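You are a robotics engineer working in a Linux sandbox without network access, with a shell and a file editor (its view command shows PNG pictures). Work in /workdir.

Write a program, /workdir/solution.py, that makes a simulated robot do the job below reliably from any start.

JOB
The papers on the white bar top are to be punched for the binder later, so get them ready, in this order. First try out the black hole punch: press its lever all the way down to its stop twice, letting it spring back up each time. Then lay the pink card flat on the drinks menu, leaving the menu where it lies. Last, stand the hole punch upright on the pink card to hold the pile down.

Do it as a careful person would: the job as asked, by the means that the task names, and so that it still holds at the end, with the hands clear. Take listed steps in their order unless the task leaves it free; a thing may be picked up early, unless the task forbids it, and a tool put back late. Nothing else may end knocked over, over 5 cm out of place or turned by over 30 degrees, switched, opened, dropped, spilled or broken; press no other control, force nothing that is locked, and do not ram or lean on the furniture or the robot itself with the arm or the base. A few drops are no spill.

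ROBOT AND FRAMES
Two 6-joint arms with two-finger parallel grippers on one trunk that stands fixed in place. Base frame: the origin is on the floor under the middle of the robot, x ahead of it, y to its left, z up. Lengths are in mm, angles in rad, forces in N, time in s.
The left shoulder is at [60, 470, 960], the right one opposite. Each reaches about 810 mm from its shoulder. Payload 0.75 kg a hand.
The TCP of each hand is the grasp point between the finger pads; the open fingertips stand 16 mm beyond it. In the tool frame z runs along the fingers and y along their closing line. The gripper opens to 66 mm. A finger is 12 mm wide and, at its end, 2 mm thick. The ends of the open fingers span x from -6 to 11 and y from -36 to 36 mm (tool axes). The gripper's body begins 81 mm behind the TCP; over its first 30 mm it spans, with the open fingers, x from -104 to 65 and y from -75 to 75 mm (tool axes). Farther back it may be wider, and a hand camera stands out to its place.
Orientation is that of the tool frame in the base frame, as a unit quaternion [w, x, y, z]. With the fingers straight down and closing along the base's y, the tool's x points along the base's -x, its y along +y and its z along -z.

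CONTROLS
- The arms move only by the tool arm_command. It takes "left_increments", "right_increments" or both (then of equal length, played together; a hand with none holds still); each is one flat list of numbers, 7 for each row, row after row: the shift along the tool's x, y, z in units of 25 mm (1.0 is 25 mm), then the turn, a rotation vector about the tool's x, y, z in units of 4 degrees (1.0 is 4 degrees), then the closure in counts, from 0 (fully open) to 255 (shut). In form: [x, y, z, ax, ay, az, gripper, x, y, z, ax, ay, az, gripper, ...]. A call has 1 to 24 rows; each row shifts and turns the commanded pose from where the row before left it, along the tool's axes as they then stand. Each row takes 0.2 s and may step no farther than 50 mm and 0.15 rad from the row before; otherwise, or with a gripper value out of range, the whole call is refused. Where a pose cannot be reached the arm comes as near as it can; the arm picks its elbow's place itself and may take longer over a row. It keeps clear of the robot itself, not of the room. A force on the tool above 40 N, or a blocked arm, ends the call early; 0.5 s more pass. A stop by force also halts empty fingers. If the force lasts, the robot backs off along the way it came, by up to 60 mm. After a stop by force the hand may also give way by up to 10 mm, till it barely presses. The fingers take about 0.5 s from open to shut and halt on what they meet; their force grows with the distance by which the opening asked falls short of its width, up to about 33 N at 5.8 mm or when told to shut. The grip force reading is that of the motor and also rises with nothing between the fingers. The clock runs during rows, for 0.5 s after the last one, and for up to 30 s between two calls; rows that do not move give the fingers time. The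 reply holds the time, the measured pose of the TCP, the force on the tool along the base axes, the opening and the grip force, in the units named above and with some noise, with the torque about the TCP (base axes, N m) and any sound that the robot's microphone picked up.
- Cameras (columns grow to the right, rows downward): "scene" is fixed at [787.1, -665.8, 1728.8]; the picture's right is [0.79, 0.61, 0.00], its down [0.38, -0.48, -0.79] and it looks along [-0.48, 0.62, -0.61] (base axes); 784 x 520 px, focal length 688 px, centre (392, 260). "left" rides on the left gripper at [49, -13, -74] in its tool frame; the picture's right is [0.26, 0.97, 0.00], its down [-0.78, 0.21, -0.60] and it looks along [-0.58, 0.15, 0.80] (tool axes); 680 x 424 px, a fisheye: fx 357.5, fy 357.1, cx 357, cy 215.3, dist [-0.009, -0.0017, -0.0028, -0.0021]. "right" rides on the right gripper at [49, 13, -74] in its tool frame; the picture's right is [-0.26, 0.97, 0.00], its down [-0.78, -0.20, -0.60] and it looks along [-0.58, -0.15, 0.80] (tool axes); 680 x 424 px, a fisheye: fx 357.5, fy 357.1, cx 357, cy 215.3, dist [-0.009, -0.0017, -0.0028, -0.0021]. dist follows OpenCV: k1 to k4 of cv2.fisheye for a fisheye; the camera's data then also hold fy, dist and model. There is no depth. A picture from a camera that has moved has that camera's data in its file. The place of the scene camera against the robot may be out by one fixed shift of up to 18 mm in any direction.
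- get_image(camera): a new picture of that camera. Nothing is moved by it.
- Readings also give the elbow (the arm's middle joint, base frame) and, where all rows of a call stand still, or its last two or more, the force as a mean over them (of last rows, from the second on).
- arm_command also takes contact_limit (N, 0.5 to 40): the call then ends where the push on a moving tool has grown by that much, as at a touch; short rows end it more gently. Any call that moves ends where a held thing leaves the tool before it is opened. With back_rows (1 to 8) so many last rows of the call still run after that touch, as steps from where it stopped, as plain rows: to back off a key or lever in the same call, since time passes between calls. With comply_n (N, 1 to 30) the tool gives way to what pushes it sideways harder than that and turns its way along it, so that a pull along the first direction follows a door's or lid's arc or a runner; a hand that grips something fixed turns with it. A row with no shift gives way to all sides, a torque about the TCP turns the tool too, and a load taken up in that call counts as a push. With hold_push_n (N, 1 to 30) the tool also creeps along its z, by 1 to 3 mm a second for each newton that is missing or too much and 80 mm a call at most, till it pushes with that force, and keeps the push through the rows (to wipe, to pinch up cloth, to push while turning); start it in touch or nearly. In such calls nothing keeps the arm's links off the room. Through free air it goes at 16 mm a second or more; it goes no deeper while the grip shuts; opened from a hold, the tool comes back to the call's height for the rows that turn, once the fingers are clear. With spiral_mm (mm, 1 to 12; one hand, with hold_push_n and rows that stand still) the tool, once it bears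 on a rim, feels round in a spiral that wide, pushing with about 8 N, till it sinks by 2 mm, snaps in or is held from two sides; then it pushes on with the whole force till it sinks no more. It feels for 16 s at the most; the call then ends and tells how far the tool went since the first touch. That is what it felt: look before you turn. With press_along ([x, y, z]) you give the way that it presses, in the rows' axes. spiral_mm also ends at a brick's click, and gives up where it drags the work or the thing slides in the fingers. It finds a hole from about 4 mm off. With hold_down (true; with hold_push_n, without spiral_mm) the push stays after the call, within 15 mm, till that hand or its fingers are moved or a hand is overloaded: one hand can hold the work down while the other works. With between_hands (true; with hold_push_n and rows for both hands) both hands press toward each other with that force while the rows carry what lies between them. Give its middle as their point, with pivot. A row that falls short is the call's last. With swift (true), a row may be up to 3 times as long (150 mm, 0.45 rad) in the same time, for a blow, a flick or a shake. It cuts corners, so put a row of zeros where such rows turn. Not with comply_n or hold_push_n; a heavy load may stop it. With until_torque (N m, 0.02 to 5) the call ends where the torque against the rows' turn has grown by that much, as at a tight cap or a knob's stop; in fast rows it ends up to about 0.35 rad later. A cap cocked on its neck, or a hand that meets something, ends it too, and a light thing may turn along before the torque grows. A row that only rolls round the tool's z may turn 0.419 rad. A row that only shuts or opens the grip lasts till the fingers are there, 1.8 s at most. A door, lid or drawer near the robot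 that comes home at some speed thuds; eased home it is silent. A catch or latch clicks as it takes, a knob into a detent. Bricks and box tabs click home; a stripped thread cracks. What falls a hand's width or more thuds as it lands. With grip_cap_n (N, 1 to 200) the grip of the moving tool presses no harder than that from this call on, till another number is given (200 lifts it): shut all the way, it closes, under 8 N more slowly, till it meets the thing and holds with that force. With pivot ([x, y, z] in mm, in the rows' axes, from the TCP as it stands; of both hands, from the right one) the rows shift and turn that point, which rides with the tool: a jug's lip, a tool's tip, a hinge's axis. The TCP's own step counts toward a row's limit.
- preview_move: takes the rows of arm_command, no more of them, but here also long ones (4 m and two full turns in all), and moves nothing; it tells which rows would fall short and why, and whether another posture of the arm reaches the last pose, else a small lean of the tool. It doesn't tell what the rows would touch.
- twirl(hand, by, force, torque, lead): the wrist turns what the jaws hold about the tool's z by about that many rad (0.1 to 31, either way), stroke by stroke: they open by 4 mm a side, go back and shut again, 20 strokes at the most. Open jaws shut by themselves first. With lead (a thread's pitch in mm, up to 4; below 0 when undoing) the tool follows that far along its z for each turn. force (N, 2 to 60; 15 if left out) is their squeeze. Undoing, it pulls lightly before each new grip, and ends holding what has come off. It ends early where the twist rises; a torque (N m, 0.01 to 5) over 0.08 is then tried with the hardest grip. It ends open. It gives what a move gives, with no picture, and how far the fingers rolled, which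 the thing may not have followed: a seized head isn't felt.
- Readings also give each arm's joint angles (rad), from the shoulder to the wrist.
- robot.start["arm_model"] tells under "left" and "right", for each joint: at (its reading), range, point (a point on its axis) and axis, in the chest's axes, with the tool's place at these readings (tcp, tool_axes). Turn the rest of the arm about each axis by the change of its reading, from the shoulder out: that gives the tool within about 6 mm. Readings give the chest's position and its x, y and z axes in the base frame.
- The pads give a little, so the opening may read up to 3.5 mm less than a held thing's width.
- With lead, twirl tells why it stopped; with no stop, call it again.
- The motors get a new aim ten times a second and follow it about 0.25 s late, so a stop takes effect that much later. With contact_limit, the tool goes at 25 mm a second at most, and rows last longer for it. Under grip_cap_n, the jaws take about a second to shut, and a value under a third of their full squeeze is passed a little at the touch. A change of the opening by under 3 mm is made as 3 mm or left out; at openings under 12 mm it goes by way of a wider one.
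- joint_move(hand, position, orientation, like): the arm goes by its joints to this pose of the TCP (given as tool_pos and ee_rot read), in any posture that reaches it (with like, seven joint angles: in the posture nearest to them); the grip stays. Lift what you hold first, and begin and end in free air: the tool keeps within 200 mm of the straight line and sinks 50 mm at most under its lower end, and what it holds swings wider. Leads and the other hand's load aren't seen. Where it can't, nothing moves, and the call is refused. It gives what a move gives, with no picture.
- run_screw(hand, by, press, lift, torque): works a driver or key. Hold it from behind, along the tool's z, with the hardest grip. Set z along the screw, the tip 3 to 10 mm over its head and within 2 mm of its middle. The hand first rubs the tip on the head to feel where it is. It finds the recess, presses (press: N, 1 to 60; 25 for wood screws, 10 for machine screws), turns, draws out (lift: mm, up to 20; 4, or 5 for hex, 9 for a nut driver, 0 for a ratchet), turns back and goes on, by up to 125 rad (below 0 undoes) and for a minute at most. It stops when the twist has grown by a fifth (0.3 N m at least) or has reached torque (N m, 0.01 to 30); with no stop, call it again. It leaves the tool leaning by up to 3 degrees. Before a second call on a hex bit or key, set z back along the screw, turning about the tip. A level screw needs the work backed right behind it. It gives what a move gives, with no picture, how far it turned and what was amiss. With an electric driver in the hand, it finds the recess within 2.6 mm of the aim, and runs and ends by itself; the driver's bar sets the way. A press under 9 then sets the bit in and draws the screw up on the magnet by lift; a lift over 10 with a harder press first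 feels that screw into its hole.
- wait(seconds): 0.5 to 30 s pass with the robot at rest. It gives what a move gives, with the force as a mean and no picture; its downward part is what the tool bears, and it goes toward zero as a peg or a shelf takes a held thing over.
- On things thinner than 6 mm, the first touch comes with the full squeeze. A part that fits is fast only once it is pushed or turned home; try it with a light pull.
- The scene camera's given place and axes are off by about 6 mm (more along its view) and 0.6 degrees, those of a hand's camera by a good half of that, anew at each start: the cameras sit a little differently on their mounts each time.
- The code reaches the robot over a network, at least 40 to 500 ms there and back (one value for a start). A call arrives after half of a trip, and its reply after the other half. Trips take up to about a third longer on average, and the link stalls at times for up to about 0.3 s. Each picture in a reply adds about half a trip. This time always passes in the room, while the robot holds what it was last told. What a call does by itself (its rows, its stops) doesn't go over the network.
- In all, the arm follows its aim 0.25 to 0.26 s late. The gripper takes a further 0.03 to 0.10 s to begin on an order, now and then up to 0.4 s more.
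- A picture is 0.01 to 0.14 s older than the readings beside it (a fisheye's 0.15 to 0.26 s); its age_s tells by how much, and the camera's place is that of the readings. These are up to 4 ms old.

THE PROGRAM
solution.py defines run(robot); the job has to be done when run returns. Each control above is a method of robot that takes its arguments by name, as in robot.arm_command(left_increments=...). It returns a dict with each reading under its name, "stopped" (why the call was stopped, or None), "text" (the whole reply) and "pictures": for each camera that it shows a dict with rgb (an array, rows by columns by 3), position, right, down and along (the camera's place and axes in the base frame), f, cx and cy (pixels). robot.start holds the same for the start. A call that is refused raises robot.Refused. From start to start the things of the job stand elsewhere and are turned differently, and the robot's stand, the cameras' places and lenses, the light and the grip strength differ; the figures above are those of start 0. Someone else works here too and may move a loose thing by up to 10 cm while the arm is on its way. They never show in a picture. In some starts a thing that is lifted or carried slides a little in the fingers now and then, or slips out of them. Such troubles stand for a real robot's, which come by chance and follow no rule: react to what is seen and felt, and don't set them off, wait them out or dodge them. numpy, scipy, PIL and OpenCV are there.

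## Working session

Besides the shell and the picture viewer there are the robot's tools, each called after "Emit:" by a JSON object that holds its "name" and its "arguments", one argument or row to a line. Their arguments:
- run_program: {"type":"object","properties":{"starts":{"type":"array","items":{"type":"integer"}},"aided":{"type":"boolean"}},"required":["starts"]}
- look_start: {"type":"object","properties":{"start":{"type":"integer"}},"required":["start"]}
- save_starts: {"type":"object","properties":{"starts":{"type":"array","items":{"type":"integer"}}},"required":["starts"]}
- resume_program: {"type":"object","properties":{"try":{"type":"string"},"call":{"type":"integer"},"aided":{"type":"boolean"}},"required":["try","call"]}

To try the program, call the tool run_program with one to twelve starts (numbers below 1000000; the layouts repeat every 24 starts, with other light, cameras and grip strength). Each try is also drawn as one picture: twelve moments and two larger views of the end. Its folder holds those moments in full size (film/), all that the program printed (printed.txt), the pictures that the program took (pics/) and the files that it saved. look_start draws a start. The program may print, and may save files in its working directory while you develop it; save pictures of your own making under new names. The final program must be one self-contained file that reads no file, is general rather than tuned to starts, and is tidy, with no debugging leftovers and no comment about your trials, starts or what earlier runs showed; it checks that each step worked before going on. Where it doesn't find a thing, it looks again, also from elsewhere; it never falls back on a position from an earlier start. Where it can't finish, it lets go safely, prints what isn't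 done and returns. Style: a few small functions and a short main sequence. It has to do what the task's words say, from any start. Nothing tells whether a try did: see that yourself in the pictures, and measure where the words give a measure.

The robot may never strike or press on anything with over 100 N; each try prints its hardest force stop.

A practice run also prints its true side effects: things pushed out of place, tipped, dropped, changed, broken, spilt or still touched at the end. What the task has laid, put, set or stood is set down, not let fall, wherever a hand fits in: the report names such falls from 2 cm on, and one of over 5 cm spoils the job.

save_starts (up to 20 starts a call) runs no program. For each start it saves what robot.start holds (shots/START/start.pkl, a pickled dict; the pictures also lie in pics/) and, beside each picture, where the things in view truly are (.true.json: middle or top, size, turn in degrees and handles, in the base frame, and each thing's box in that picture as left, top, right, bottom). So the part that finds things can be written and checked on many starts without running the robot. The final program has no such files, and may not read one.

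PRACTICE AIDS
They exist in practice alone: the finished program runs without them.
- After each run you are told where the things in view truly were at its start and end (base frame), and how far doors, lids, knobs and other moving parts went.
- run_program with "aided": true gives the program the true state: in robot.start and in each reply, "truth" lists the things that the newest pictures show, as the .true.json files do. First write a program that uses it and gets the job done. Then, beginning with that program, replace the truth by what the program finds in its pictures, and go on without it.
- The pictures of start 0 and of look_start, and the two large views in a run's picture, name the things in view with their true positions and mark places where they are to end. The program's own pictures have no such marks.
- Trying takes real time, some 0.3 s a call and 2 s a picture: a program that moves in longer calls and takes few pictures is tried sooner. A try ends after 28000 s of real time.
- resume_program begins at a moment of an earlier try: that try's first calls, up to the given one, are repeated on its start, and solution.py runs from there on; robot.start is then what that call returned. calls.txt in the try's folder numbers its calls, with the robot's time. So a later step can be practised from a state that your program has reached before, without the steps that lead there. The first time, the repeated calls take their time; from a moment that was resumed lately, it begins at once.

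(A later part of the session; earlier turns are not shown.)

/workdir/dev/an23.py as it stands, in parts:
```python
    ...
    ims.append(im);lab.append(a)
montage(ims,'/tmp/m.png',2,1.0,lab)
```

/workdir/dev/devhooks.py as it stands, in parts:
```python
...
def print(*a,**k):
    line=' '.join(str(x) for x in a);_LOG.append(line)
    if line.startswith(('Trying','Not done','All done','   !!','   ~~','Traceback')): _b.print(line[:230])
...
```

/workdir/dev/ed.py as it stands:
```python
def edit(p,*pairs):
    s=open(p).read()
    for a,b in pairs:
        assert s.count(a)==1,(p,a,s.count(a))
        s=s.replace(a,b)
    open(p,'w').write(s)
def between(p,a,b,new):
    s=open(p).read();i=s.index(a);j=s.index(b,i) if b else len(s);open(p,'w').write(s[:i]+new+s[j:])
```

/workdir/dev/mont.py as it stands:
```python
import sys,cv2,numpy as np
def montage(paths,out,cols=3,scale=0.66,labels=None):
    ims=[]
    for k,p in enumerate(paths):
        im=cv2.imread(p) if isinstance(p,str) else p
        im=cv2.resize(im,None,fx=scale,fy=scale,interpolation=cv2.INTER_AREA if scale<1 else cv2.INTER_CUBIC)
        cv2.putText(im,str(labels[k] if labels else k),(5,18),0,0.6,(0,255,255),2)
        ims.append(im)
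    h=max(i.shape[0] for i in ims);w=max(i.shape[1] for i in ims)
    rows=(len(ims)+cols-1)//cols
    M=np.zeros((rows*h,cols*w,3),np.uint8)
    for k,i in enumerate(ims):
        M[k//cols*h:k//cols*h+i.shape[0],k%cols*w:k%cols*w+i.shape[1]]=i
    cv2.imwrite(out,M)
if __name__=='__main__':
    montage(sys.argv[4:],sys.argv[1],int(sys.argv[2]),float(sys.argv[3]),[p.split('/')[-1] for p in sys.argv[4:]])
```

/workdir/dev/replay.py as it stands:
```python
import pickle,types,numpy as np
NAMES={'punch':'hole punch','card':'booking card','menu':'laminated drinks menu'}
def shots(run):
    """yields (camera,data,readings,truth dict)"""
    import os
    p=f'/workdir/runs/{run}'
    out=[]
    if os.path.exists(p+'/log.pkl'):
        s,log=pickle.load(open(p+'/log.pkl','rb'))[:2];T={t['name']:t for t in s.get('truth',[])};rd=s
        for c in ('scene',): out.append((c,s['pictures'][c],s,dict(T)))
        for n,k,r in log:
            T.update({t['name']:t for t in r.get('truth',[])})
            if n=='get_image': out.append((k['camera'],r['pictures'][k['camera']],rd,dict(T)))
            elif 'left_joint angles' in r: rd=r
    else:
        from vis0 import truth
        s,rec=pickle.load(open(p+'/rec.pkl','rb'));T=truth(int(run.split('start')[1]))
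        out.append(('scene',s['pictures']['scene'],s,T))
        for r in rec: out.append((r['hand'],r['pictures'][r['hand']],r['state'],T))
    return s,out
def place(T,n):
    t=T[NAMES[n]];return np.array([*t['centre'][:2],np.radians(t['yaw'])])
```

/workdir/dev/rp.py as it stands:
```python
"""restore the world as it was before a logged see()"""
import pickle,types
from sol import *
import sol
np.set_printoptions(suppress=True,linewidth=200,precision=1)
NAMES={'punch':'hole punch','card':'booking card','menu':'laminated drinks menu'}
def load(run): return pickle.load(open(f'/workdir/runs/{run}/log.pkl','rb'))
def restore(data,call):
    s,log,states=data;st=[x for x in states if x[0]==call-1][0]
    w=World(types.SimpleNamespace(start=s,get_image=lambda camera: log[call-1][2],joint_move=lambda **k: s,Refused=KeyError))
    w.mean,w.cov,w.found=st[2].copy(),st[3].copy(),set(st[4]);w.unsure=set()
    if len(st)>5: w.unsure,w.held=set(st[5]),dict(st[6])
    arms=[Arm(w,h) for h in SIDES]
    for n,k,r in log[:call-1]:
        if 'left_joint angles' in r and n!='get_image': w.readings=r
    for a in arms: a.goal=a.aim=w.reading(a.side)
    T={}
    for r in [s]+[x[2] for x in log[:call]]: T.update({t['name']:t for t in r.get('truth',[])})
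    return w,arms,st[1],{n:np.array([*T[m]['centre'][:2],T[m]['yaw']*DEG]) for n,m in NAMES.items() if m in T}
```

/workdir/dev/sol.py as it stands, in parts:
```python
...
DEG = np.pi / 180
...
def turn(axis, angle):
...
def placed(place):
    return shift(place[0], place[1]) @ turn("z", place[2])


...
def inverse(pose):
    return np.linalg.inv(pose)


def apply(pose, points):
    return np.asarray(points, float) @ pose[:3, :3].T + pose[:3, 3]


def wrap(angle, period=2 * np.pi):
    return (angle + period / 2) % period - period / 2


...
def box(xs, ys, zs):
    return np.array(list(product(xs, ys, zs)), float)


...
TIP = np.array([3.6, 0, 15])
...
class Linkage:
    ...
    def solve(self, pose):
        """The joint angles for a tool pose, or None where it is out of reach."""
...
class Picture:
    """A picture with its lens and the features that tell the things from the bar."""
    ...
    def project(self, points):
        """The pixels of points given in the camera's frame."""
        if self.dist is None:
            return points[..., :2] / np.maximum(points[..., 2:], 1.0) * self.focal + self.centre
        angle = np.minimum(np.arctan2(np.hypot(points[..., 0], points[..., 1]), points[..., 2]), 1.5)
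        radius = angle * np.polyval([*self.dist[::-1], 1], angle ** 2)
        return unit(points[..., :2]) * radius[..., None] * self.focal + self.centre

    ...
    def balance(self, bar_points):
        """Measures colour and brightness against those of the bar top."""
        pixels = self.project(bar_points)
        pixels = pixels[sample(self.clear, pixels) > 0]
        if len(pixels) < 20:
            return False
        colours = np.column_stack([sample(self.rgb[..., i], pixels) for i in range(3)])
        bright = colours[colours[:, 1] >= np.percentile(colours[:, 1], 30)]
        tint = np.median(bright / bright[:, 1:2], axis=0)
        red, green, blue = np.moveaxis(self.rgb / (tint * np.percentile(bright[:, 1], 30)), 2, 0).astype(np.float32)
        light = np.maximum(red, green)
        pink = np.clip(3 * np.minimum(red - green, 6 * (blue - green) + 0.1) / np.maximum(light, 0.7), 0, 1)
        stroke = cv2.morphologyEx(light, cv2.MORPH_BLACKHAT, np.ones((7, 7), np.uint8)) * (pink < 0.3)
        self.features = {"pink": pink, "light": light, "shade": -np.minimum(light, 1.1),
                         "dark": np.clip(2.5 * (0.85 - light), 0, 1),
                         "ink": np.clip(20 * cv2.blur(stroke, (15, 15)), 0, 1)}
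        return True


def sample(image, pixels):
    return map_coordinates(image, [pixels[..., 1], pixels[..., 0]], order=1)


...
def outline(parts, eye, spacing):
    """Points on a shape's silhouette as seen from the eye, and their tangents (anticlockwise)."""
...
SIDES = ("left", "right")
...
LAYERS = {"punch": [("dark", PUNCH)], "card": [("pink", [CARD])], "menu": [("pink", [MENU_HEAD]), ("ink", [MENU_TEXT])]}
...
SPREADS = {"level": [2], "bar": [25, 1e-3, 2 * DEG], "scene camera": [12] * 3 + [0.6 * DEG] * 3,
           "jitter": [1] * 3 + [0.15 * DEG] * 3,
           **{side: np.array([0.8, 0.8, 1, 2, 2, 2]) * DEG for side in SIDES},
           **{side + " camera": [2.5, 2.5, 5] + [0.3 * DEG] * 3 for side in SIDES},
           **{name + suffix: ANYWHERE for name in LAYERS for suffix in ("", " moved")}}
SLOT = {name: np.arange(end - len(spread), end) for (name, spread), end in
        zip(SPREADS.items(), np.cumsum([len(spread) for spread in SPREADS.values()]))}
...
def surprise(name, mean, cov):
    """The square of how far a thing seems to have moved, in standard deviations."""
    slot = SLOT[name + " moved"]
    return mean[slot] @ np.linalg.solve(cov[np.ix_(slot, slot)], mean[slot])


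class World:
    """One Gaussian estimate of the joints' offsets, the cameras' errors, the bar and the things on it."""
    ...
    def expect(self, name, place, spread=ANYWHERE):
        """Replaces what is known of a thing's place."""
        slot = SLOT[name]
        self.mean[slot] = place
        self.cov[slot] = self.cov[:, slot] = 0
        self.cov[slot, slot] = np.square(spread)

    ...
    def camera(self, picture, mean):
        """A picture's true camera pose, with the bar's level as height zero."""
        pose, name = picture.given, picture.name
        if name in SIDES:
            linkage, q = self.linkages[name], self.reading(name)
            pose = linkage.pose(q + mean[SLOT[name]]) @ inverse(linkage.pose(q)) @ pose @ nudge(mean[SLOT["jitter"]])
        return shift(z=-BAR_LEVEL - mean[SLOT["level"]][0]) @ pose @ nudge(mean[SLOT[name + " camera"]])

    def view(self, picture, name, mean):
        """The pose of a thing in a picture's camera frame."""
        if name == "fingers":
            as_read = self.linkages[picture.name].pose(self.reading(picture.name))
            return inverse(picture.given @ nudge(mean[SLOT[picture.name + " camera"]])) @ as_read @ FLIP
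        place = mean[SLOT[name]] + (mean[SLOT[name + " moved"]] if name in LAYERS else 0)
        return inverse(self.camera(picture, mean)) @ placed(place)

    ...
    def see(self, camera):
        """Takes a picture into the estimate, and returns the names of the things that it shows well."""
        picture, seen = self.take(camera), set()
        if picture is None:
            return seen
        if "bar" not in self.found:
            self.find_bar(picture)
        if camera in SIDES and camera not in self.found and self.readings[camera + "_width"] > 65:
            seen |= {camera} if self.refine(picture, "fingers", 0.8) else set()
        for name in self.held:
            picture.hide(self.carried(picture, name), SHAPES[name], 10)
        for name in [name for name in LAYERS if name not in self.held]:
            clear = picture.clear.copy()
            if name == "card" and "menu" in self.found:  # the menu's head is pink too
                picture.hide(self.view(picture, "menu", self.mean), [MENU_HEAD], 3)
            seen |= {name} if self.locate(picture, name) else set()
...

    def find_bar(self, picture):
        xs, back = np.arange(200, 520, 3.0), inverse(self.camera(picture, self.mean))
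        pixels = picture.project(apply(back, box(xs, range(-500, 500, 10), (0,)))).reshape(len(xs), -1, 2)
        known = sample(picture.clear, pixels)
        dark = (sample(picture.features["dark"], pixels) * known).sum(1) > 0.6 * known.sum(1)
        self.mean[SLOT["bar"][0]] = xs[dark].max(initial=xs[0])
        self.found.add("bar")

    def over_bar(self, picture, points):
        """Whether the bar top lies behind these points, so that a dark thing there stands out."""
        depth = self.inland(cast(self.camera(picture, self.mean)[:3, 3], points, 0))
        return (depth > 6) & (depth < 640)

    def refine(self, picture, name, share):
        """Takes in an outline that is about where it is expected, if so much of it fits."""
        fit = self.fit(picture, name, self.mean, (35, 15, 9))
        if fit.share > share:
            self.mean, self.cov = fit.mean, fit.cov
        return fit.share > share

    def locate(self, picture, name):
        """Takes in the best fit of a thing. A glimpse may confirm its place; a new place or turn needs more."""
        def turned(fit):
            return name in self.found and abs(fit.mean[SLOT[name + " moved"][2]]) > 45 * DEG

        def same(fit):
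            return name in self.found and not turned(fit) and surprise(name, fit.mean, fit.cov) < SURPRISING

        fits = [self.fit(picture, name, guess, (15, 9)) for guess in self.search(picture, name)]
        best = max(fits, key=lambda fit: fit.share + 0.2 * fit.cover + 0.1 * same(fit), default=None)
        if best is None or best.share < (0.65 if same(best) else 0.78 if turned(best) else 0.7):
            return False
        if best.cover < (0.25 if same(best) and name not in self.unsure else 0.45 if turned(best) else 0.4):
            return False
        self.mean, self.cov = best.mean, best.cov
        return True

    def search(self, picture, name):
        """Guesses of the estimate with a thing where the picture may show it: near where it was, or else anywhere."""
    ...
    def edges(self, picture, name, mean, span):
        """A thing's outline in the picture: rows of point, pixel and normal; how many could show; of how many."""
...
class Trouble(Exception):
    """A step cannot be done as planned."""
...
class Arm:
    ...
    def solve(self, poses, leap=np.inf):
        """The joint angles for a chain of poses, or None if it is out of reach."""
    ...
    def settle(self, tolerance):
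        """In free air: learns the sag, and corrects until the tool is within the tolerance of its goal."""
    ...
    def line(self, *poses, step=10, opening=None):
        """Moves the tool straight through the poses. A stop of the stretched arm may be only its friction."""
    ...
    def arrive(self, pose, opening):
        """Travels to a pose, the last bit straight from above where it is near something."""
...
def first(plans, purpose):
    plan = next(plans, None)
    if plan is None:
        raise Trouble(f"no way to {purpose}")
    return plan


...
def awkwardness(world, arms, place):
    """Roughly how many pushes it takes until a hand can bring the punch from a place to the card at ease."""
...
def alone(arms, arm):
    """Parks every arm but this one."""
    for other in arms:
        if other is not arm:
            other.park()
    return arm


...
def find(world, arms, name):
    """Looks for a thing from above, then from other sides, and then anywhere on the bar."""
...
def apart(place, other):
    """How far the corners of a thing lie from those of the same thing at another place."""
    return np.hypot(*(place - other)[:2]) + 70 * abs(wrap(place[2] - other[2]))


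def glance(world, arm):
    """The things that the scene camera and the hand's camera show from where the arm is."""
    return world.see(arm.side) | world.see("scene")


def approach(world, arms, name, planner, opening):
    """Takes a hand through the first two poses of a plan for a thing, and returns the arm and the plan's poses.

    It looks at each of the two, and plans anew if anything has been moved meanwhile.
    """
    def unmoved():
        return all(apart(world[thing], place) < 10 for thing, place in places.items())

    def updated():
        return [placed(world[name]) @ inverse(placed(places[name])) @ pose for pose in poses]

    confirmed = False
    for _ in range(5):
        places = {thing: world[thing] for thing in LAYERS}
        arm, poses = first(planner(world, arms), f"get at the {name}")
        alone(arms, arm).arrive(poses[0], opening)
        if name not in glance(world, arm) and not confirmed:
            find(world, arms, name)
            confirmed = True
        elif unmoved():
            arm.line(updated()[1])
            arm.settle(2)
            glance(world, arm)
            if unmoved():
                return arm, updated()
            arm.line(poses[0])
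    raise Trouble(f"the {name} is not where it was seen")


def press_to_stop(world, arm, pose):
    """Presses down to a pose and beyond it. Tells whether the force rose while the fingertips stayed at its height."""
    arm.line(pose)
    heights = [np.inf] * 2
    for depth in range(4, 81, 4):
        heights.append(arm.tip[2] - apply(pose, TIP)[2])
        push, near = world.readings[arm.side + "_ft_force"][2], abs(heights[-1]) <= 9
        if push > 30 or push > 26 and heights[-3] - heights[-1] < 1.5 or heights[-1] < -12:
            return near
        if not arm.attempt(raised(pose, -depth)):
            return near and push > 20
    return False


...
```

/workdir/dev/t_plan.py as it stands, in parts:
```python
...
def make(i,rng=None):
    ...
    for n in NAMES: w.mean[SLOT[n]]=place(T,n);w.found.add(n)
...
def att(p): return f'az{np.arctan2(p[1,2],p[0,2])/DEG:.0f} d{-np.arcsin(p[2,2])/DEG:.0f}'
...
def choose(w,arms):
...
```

```bash
cd /workdir/dev; export OMP_NUM_THREADS=1; sed -n '150,217p' ../runs/022_start113/calls.txt | awk '{printf "%s:%s:%s ", $1,$2,substr($4,1,3)}'; echo; grep -n "==" ../runs/023_start113/trace.txt; grep " see " ../runs/023_start113/trace.txt | tail -22 | sed -E 's/ +/ /g; s/\[ /[/g; s/ err//g' | cut -c1-150; cat > an26.py <<'E'
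from t_plan import *
w,arms=make(17)
rng=np.random.default_rng(0)
for k in range(10):
    e=rng.normal(0,[3,3,0.]) if k else 0
    w.mean[SLOT['punch']]=np.array([501,160,11*DEG])+e;w.mean[SLOT['card']]=np.array([499,-34,14*DEG])+e;w.mean[SLOT['menu']]=np.array([510,-31,-92*DEG])+e
    try:
        t=time.time();kind,(a,P)=choose(w,arms);print(kind,a.side,att(P[1]),apply(P[2],TIP),apply(P[-3],TIP),round(time.time()-t,1),awkwardness(w,arms,w['punch']))
    except Trouble as e: print(e)
E
python3 an26.py
```

```text
150:320.9:arm 151:321.2:get 152:321.8:get 153:325.4:arm 154:329.7:arm 155:330.1:get 156:338.1:arm 157:339.1:arm 158:339.5:get 159:340.2:get 160:343.6:arm 161:343.9:get 162:344.5:get 163:347.8:arm 164:352.3:arm 165:352.7:get 166:360.6:arm 167:360.9:get 168:361.6:get 169:365.1:arm 170:366.2:arm 171:366.6:get 172:367.3:get 173:370.6:arm 174:375.0:arm 175:375.4:get 176:383.4:arm 177:383.8:get 178:384.6:get 179:387.9:arm 180:388.2:get 181:388.8:get 182:392.1:arm 183:396.5:arm 184:396.9:get 185:404.6:arm 186:405.6:arm 187:406.0:get 188:406.6:get 189:410.1:arm 190:411.1:arm 191:411.5:get 192:412.1:get 193:415.6:arm 194:420.0:arm 195:420.4:get 196:428.3:arm 197:429.4:arm 198:429.7:get 199:430.4:get 200:434.0:arm 201:435.1:arm 202:436.1:arm 203:436.5:get 204:437.1:get 205:440.6:arm 206:445.0:arm 207:445.3:get 208:453.2:arm 209:454.2:arm 210:454.7:get 211:455.4:get 212:458.8:arm 213:459.2:get 214:459.8:get 215:463.1:arm 216:467.6:arm 217:468.0:get 
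1:== survey t=2 call 2
21:== press_lever t=71 call 24
40:== press_lever t=100 call 46
60:== slide_card t=124 call 65
72:== slide_card t=160 call 78
83:== slide_card t=182 call 88
100:== take t=226 call 113
104:== carry t=234 call 116
113:== push_punch t=257 call 125
125:== push_punch t=301 call 141
143:== take t=358 call 166
147:== carry t=369 call 172
[109] t=222 see s cemp punch [0.1 -3.4 -0.6] card [0.4 -2.7 0.1] menu [-0.9 -2.2 0.4] bar [331. -0.1] lev 1036.4
[112] t=226 see r punch [0.1 -3.4 -0.6] card [0.4 -2.7 0.1] menu [-0.9 -2.2 0.4] bar [331. -0.1] lev 1036.4
[113] t=226 see s cemp punch [0.1 -3.3 -0.6] card [0.3 -2.8 0.2] menu [-0.9 -2.2 0.4] bar [331. -0.1] lev 1036.5
[119] t=241 see s emp punch [0.1 -3.3 -0.6] card [-145.8 -179.8 -16.8] menu [-0.9 -2.1 0.4] bar [331. -0.1] lev 1036.5
[125] t=257 see r cm punch [0.2 -2.9 -0.6] card [-0.4 -1.9 -0.1] menu [0.2 -1.8 0.4] bar [331.1 -0.1] lev 1036.5
[131] t=279 see l punch [0.2 -2.9 -0.6] card [-0.4 -1.9 -0.1] menu [0.2 -1.8 0.4] bar [331.1 -0.1] lev 1036.5
[132] t=279 see s cemp punch [0.3 -2.8 -0.6] card [-0.7 -1.8 -0.1] menu [0.2 -1.7 0.4] bar [331.2 -0.1] lev 1036.5
[135] t=285 see l punch [0.3 -2.8 -0.6] card [-0.7 -1.8 -0.1] menu [0.2 -1.7 0.4] bar [331.2 -0.1] lev 1036.5
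[136] t=285 see s cemp punch [0.4 -2.7 -0.6] card [-0.8 -1.8 -0.1] menu [0.2 -1.6 0.4] bar [331.2 -0.1] lev 1036.5
[140] t=301 see l e punch [-53.6 -26.7 30.4] card [-0.8 -1.7 -0.1] menu [0.3 -1.5 0.4] bar [331.3 -0.1] lev 1036.5
[141] t=301 see s cemp punch [0.1 -2.8 0. ] card [-1.1 -1.7 -0.1] menu [0.1 -1.4 0.4] bar [331.2 -0.1] lev 1036.5
[146] t=319 see l punch [0.1 -2.8 0. ] card [-1.1 -1.7 -0.1] menu [0.1 -1.4 0.4] bar [331.2 -0.1] lev 1036.5
[147] t=319 see s cemp punch [0.2 -2.7 0.1] card [-1.2 -1.6 -0.1] menu [0.1 -1.4 0.4] bar [331.2 -0.1] lev 1036.5
[150] t=324 see l punch [0.2 -2.7 0.1] card [-1.2 -1.6 -0.1] menu [0.1 -1.4 0.4] bar [331.2 -0.1] lev 1036.5
[151] t=324 see s cemp punch [0.4 -2.5 0. ] card [-1.3 -1.6 -0.1] menu [0.1 -1.3 0.4] bar [331.2 -0.1] lev 1036.5
[155] t=341 see l cp punch [-2.4 -4.1 -0.3] card [-1.3 -1.7 -0.1] menu [0. -1.4 0.4] bar [331.1 -0.1] lev 1036.7
[161] t=354 see l punch [-2.4 -4.1 -0.3] card [-1.3 -1.7 -0.1] menu [0. -1.4 0.4] bar [331.1 -0.1] lev 1036.7
[162] t=354 see s cemp punch [-1.8 -3.5 -0.2] card [-1.5 -1.7 -0. ] menu [-0.2 -1.5 0.4] bar [331. -0.1] lev 1036.7
[165] t=358 see l punch [-1.8 -3.5 -0.2] card [-1.5 -1.7 -0. ] menu [-0.2 -1.5 0.4] bar [331. -0.1] lev 1036.7
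[166] t=358 see s cemp punch [-1.6 -3.3 -0.2] card [-1.6 -1.7 -0. ] menu [-0.2 -1.4 0.4] bar [330.9 -0.1] lev 1036.7
[174] t=374 see s em punch [73.4 215.7 45.8] card [-1.6 -1.7 -0. ] menu [-0.2 -1.4 0.4] bar [330.9 -0.1] lev 1036.7
[185] t=399 see r emp punch [-1.3 0. -0.8] card [-5.6 2.3 -0. ] menu [-1.2 0.5 0.4] bar [330.9 -0.1] lev 1036.6
0 left az-37 d65 [ 440.  183. 1043.] [ 519.  224. 1043.] 1.5 1.6575679904166283
0 left az-37 d65 [ 440.  182. 1043.] [ 519.  224. 1043.] 1.8 1.6565851968878973
0 left az-37 d65 [ 440.  181. 1043.] [ 519.  222. 1043.] 1.5 1.6625460767243463
0 left az-37 d65 [ 444.  186. 1043.] [ 523.  227. 1043.] 1.7 1.6333333333333333
0 left az-38 d65 [ 436.  181. 1043.] [ 515.  222. 1043.] 1.4 1.6942014273433197
0 left az-38 d65 [ 433.  182. 1043.] [ 512.  223. 1043.] 1.4 1.7
0 left az-37 d65 [ 438.  181. 1043.] [ 517.  222. 1043.] 1.8 1.6812449544739811
0 left az-37 d65 [ 441.  186. 1043.] [ 520.  227. 1043.] 1.5 1.6340739025056157
0 left az-37 d65 [ 444.  181. 1043.] [ 523.  222. 1043.] 1.6 1.6365238952085461
0 left az-37 d65 [ 443.  183. 1043.] [ 522.  224. 1043.] 1.7 1.6362916406872945
```

```bash
cd /workdir/dev; export OMP_NUM_THREADS=1; cat > offl.py <<'E'
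"""pictures of a run without a log; joints come from the hand cameras' places"""
import glob,json,os
from rp import *
from PIL import Image
def pictures(run):
    calls=[l.split() for l in open(f'/workdir/runs/{run}/calls.txt')]
    gets=[int(c[0]) for c in calls if c[3]=='get_image']
    files=sorted(glob.glob(f'/workdir/runs/{run}/pics/*.png'))
    files=[f for f in files if not os.path.basename(f).startswith('000')]
    assert len(files)==len(gets),(len(files),len(gets))
    out={}
    for n,f in zip(gets,files):
        d=json.load(open(f[:-4]+'.json'));d['rgb']=np.array(Image.open(f).convert('RGB'));out[n]=(f.split('_')[-1][:-4],d,f)
    return out
def show(w,arms,P,n,width=None):
    cam,d,f=P[n];reply={'pictures':{cam:d}}
    if cam!='scene':
        a=arms[SIDES.index(cam)];q=a.linkage.solve(Picture(reply,cam).given@inverse(a.mount))
        w.readings=dict(w.readings);w.readings[cam+'_joint angles']=np.insert(q,2,0);a.goal=q
        if width is not None: w.readings[cam+'_width']=width
    w.robot.get_image=lambda camera: reply
    return w.see(cam)
E
cat > an27.py <<'E'
from offl import *
d=load('023_start113');w,arms,cam,T=restore(d,147)
P=pictures('022_start113')
w.mean[SLOT['punch']]=[501,158,11*DEG];w.mean[SLOT['card']]=[499,-36,14*DEG]
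w.cov[SLOT['punch'],SLOT['punch']]+=[9,9,1e-3];w.cov[SLOT['card'],SLOT['card']]+=[9,9,1e-3]
for n in (158,159,161,162,167,168,171,172):
    r=show(w,arms,P,n,0);print(n,P[n][2][-14:],sorted(r),*[w[k]/[1,1,DEG] for k in LAYERS])
E
python3 an27.py
```

```text
158 s/185_left.png ['punch'] [500.1 158.8  11. ] [499. -36.  14.] [509.1 -32.4 -91.6]
159 /186_scene.png ['card', 'edge', 'menu', 'punch'] [501.  157.   10.9] [497.6 -35.7  14.2] [509.2 -32.5 -91.6]
161 s/188_left.png [] [501.  157.   10.9] [497.6 -35.7  14.2] [509.2 -32.5 -91.6]
162 /189_scene.png ['card', 'edge', 'menu', 'punch'] [ 491.4  154.4 -169.1] [497.5 -35.7  14.2] [509.3 -32.5 -91.6]
167 s/194_left.png [] [ 491.4  154.4 -169.1] [497.5 -35.7  14.2] [509.3 -32.5 -91.6]
168 /195_scene.png ['card', 'edge', 'menu', 'punch'] [ 501.3  156.8 -349.3] [497.5 -35.7  14.2] [509.3 -32.5 -91.6]
171 s/198_left.png [] [ 501.3  156.8 -349.3] [497.5 -35.7  14.2] [509.3 -32.5 -91.6]
172 /199_scene.png ['card', 'edge', 'menu', 'punch'] [ 502.4  156.3 -528.9] [497.5 -35.7  14.2] [509.3 -32.5 -91.6]
```

```bash
cd /workdir/dev; export OMP_NUM_THREADS=1; cat > an27.py <<'E'
from offl import *
from mont import montage
d=load('023_start113');w,arms,cam,T=restore(d,147)
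P=pictures('022_start113')
w.mean[SLOT['punch']]=[501,158,11*DEG];w.mean[SLOT['card']]=[499,-36,14*DEG]
w.cov[SLOT['punch'],SLOT['punch']]+=[9,9,1e-3];w.cov[SLOT['card'],SLOT['card']]+=[9,9,1e-3]
ims=[]
_loc=World.locate
def loc(w,pic,name):
    if name=='punch' and pic.name=='scene':
        for g in w.search(pic,name):
            f=w.fit(pic,name,g,(15,9));print('  guess',g[SLOT['punch moved']]/[1,1,DEG],'fit',f.mean[SLOT['punch moved']]/[1,1,DEG],round(f.share,2),round(f.cover,2),round(surprise(name,f.mean,f.cov),1))
            im=np.clip(pic.rgb*1.6,0,255)[...,::-1].copy();im[pic.clear==0]=im[pic.clear==0]*.6+[80,0,0]
            c=pic.project(w.view(pic,name,w.mean)[:3,3]).astype(int);im=cv2.resize(im[c[1]-85:c[1]+55,c[0]-70:c[0]+70].astype(np.uint8),None,fx=3,fy=3,interpolation=cv2.INTER_CUBIC)
            v=w.view(pic,name,f.mean);pts,_=outline(PUNCH,inverse(v)[:3,3],7)
            for p in pic.project(apply(v,pts)): cv2.circle(im,tuple(((p-c+[70,85]+.5)*3).astype(int).tolist()),1,(0,0,255),-1)
            for p in w.edges(pic,name,f.mean,3)[0][:,3:5]: cv2.circle(im,tuple(((p-c+[70,85]+.5)*3).astype(int).tolist()),1,(0,255,0),-1)
            ims.append(im)
    return _loc(w,pic,name)
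World.locate=loc
for n in (158,159,161,162):
    r=show(w,arms,P,n,0);print(n,P[n][2][-14:],sorted(r),*[w[k]/[1,1,DEG] for k in LAYERS])
montage(ims,'/tmp/m.png',4,1.0)
E
python3 an27.py
```

```text
158 s/185_left.png ['punch'] [500.1 158.8  11. ] [499. -36.  14.] [509.1 -32.4 -91.6]
  guess [ 0. -3.  0.] fit [ 0.8 -2.  -0.2] 0.92 1.0 2.2
  guess [  6.   0. -96.] fit [ -3.6  -2.5 -95.1] 0.34 1.0 4522.4
  guess [   9.   -3. -174.] fit [   2.    -2.6 -179.9] 0.69 1.0 25596.1
159 /186_scene.png ['card', 'edge', 'menu', 'punch'] [501.  157.   10.9] [497.6 -35.7  14.2] [509.2 -32.5 -91.6]
161 s/188_left.png [] [501.  157.   10.9] [497.6 -35.7  14.2] [509.2 -32.5 -91.6]
  guess [0. 0. 0.] fit [-9.3 -2.1  0.6] 0.74 0.93 80.6
  guess [   6.    0. -100.] fit [ -4.9  -1.3 -93.4] 0.34 0.86 4802.4
  guess [   6.    0. -180.] fit [  -9.6   -2.6 -180. ] 0.79 0.82 32137.8
162 /189_scene.png ['card', 'edge', 'menu', 'punch'] [ 491.4  154.4 -169.1] [497.5 -35.7  14.2] [509.3 -32.5 -91.6]
```

View /tmp/m.png

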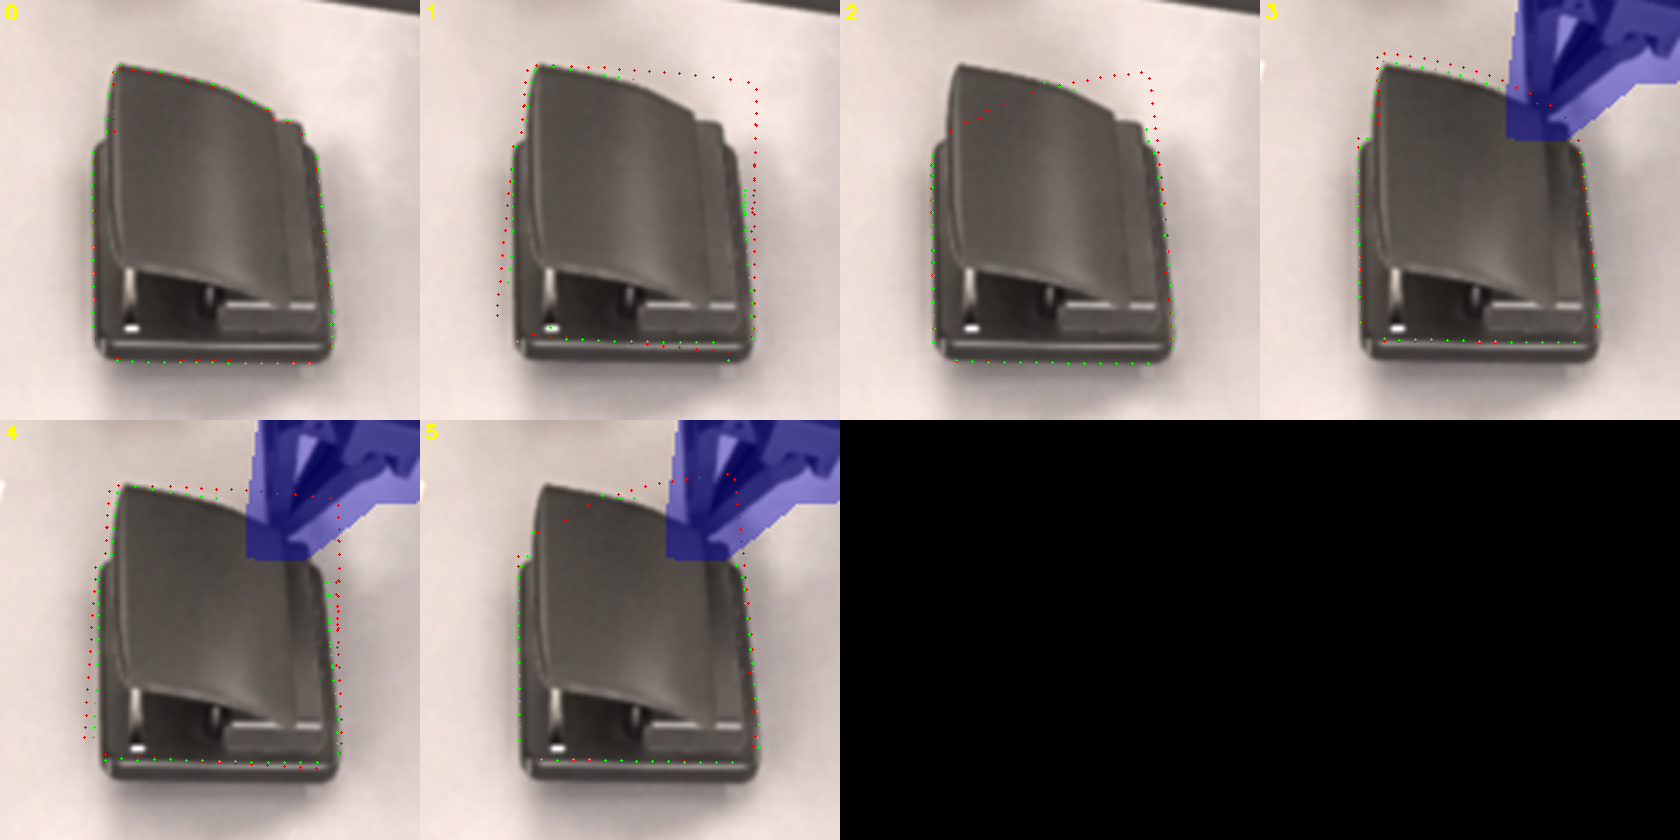

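```bash
cd /workdir/dev; export OMP_NUM_THREADS=1; cp sol.py sol_old.py; python3 - <<'E'
from ed import edit,between
edit('src/30_vision.py',
('''        self.features = {"pink": pink, "light": light, "shade": -np.minimum(light, 1.1),
''','''        matt = cv2.morphologyEx(light, cv2.MORPH_OPEN, np.ones((5, 5), np.uint8))  # without thin highlights
        self.features = {"pink": pink, "light": light, "shade": -np.minimum(matt, 1.1),
'''))
edit('src/40_world.py',
('''        if "bar" not in self.found:
            self.find_bar(picture)
''','''        if camera == "scene" or "bar" not in self.found:
            self.find_bar(picture)
'''),
('''        best = max(fits, key=lambda fit: fit.share + 0.2 * fit.cover + 0.1 * same(fit), default=None)
''','''        best = max(fits, key=lambda fit: fit.share + 0.2 * fit.cover + 0.07 * (same(fit) - turned(fit)), default=None)
'''),
('''            return name in self.found and abs(fit.mean[SLOT[name + " moved"][2]]) > 45 * DEG
''','''            return int(name in self.found and abs(wrap(fit.mean[SLOT[name + " moved"][2]])) > 45 * DEG)
'''),
)
between('src/40_world.py','    def find_bar','    def over_bar','''    def find_bar(self, picture):
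        """Finds the bar's near edge as the innermost long step in brightness, and starts afresh if that is news."""
        xs = np.arange(200, 560, 2.0)
        grid = apply(turn("z", self["bar"][2]), box(xs, range(-600, 601, 8), (0,))).reshape(len(xs), -1, 3)
        pixels = picture.project(apply(inverse(self.camera(picture, self.mean)), grid))
        light, known = sample(picture.features["light"], pixels), sample(picture.clear, pixels) > 0.5
        known = known[4:] & known[:-4]
        steps = (known & (light[4:] - light[:-4] > 0.15) & (light[4:] > 0.65)).sum(1)
        edges = xs[2:-2][steps > np.maximum(known.sum(1) / 2, 12)]
        edges = edges[edges > edges.max(initial=0) - 11]
        if len(edges) and abs(edges.mean() - self["bar"][0]) > 10:
            self.expect("bar", [edges.mean(), 0, 0], SPREADS["bar"])
            self.refine(picture, "bar", 0.45)
            self.found = self.found - {"edge"} | {"bar"}

''')
edit('src/40_world.py',
('''        """Takes in an outline that is about where it is expected, if so much of it fits."""
        fit = self.fit(picture, name, self.mean, (35, 15, 9))
''','''        """Takes in an outline that is about where it is expected, if so much of it fits."""
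        fit = self.fit(picture, name, self.mean, (35, 15, 9) if name == "fingers" else (15, 9))
'''))
between('src/70_steps.py','def approach','def press_to_stop','''def approach(world, arms, name, planner, opening):
    """Takes a hand through the first two poses of a plan for a thing, and returns the arm and the plan's poses.

    It looks at each of the two, and plans anew if anything has been moved meanwhile; in the end in other ways.
    """
    def unmoved():
        return all(apart(world[thing], place) < 10 for thing, place in places.items())

    def updated():
        return [placed(world[name]) @ inverse(placed(places[name])) @ pose for pose in poses]

    confirmed = False
    for choices in (1, 1, 1, 2, 4, 6):
        places = {thing: world[thing] for thing in LAYERS}
        arm, poses = first(reversed(list(islice(planner(world, arms), choices))), f"get at the {name}")
        alone(arms, arm).arrive(poses[0], opening)
        if name not in glance(world, arm) and not confirmed:
            find(world, arms, name)
            confirmed = True
        for checking in (True, False):  # from close by the hand hides more, so a move seen there is checked from above
            if not unmoved() or arm.goal is not arm.goal:
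                break
    raise Trouble(f"the {name} is not where it was seen")


''')
E
echo
```

```text
(no output)
```

```bash
cd /workdir/dev; export OMP_NUM_THREADS=1; python3 - <<'E'
from ed import edit,between
between('src/70_steps.py','def approach','def press_to_stop','''def approach(world, arms, name, planner, opening):
    """Takes a hand through the first two poses of a plan for a thing, and returns the arm and the plan's poses.

    It looks at each of the two, and plans anew if anything has been moved meanwhile; if that recurs, in other ways.
    """
    def unmoved():
        return all(apart(world[thing], place) < 10 for thing, place in places.items())

    def updated():
        return [placed(world[name]) @ inverse(placed(places[name])) @ pose for pose in poses]

    def close_in():
        arm.line(updated()[1])
        arm.settle(2)

    confirmed = False
    for rank in (1, 1, 1, 2, 4, 6):
        places = {thing: world[thing] for thing in LAYERS}
        arm, poses = first(reversed(list(islice(planner(world, arms), rank))), f"get at the {name}")
        alone(arms, arm).arrive(poses[0], opening)
        if name not in glance(world, arm) and not confirmed:
            find(world, arms, name)
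            confirmed = True
        elif unmoved():
            close_in()
            glance(world, arm)
            if unmoved():
                return arm, updated()
            arm.line(poses[0])
            glance(world, arm)
            if unmoved():  # the hand only hid too much from close by
                close_in()
                return arm, updated()
    raise Trouble(f"the {name} is not where it was seen")


''')
E
./build.sh; python3 lint.py; grep -c '.\{121,\}' sol.py; sed -i 's/^montage(ims.*//' an27.py; python3 an27.py
cat > evalsee.py <<'E'
"""replays each logged see() with the present code; compares with the truth"""
import sys,glob,os
from rp import *
out=[]
runs=[os.path.basename(d) for d in sorted(glob.glob('/workdir/runs/01[5-9]_*')+glob.glob('/workdir/runs/0[2-9]*')) if os.path.exists(d+'/log.pkl')]
seen=set();R=[]
for r in runs[::-1]:
    s=int(r.split('start')[1])
    if s not in seen and not r.startswith('020'): seen.add(s);R.append(r)
for run in R[int(sys.argv[1])::2]:
    d=load(run);s=int(run.split('start')[1]);edge=381.5 if s%24 in (18,21) else 331.5
    old={}
    for l in open(f'/workdir/runs/{run}/trace.txt'):
        p=l.split()
        if len(p)>4 and p[2]=='see': old[int(p[0][1:-1])]='' if p[4] in ('punch','card','menu','bar') else p[4]
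    for k,st in enumerate(d[2][:-1]):
        call=st[0]+1
        if d[1][call-1][0]!='get_image': continue
        w,arms,cam,T=restore(d,call)
        b=w['bar'].copy();r=w.see(cam)
        post=d[2][k+1][2]
        E=lambda m,n: np.r_[m[SLOT[n]][:2]-T[n][:2],wrap(m[SLOT[n]][2]-T[n][2],np.pi if n=='card' else 2*np.pi)/DEG] if n in T else np.zeros(3)
        out.append((run,call,cam,old.get(call),r,{n:E(w.mean,n) for n in LAYERS},{n:E(post,n) for n in LAYERS},b[0]-edge,w['bar'][0]-edge))
pickle.dump(out,open(f'/tmp/ev{sys.argv[1]}.pkl','wb'));print(len(R),len(out))
E
time (python3 evalsee.py 0 & python3 evalsee.py 1; wait)
```

```text
unused globals []
unused attrs set()
0
158 s/185_left.png ['punch'] [500.1 158.9  11.1] [499. -36.  14.] [509.1 -32.4 -91.6]
  guess [ 0. -3.  0.] fit [ 0.9 -2.  -0.3] 0.94 1.0 2.3
  guess [  6.   0. -96.] fit [  6.3  -4.2 -91.7] 0.43 1.0 4175.4
  guess [   9.   -3. -174.] fit [   1.9   -2.6 -180. ] 0.69 1.0 25521.0
159 /186_scene.png ['card', 'edge', 'menu', 'punch'] [501.1 157.   10.9] [497.5 -35.7  14.2] [509.2 -32.5 -91.6]
161 s/188_left.png [] [501.1 157.   10.9] [497.5 -35.7  14.2] [509.2 -32.5 -91.6]
  guess [0. 0. 0.] fit [ 0.4 -0.2 -0.1] 0.93 0.91 0.4
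  guess [   6.    0. -100.] fit [  4.2  -1.2 -94.4] 0.38 0.89 5397.0
  guess [   6.    0. -178.] fit [   1.2   -0.8 -179.9] 0.82 0.85 35608.0
162 /189_scene.png ['card', 'edge', 'menu', 'punch'] [501.3 156.9  10.9] [497.5 -35.7  14.2] [509.2 -32.5 -91.6]
36 936
36 988
real	5m48.599s
user	11m5.009s
sys	0m2.675s
```

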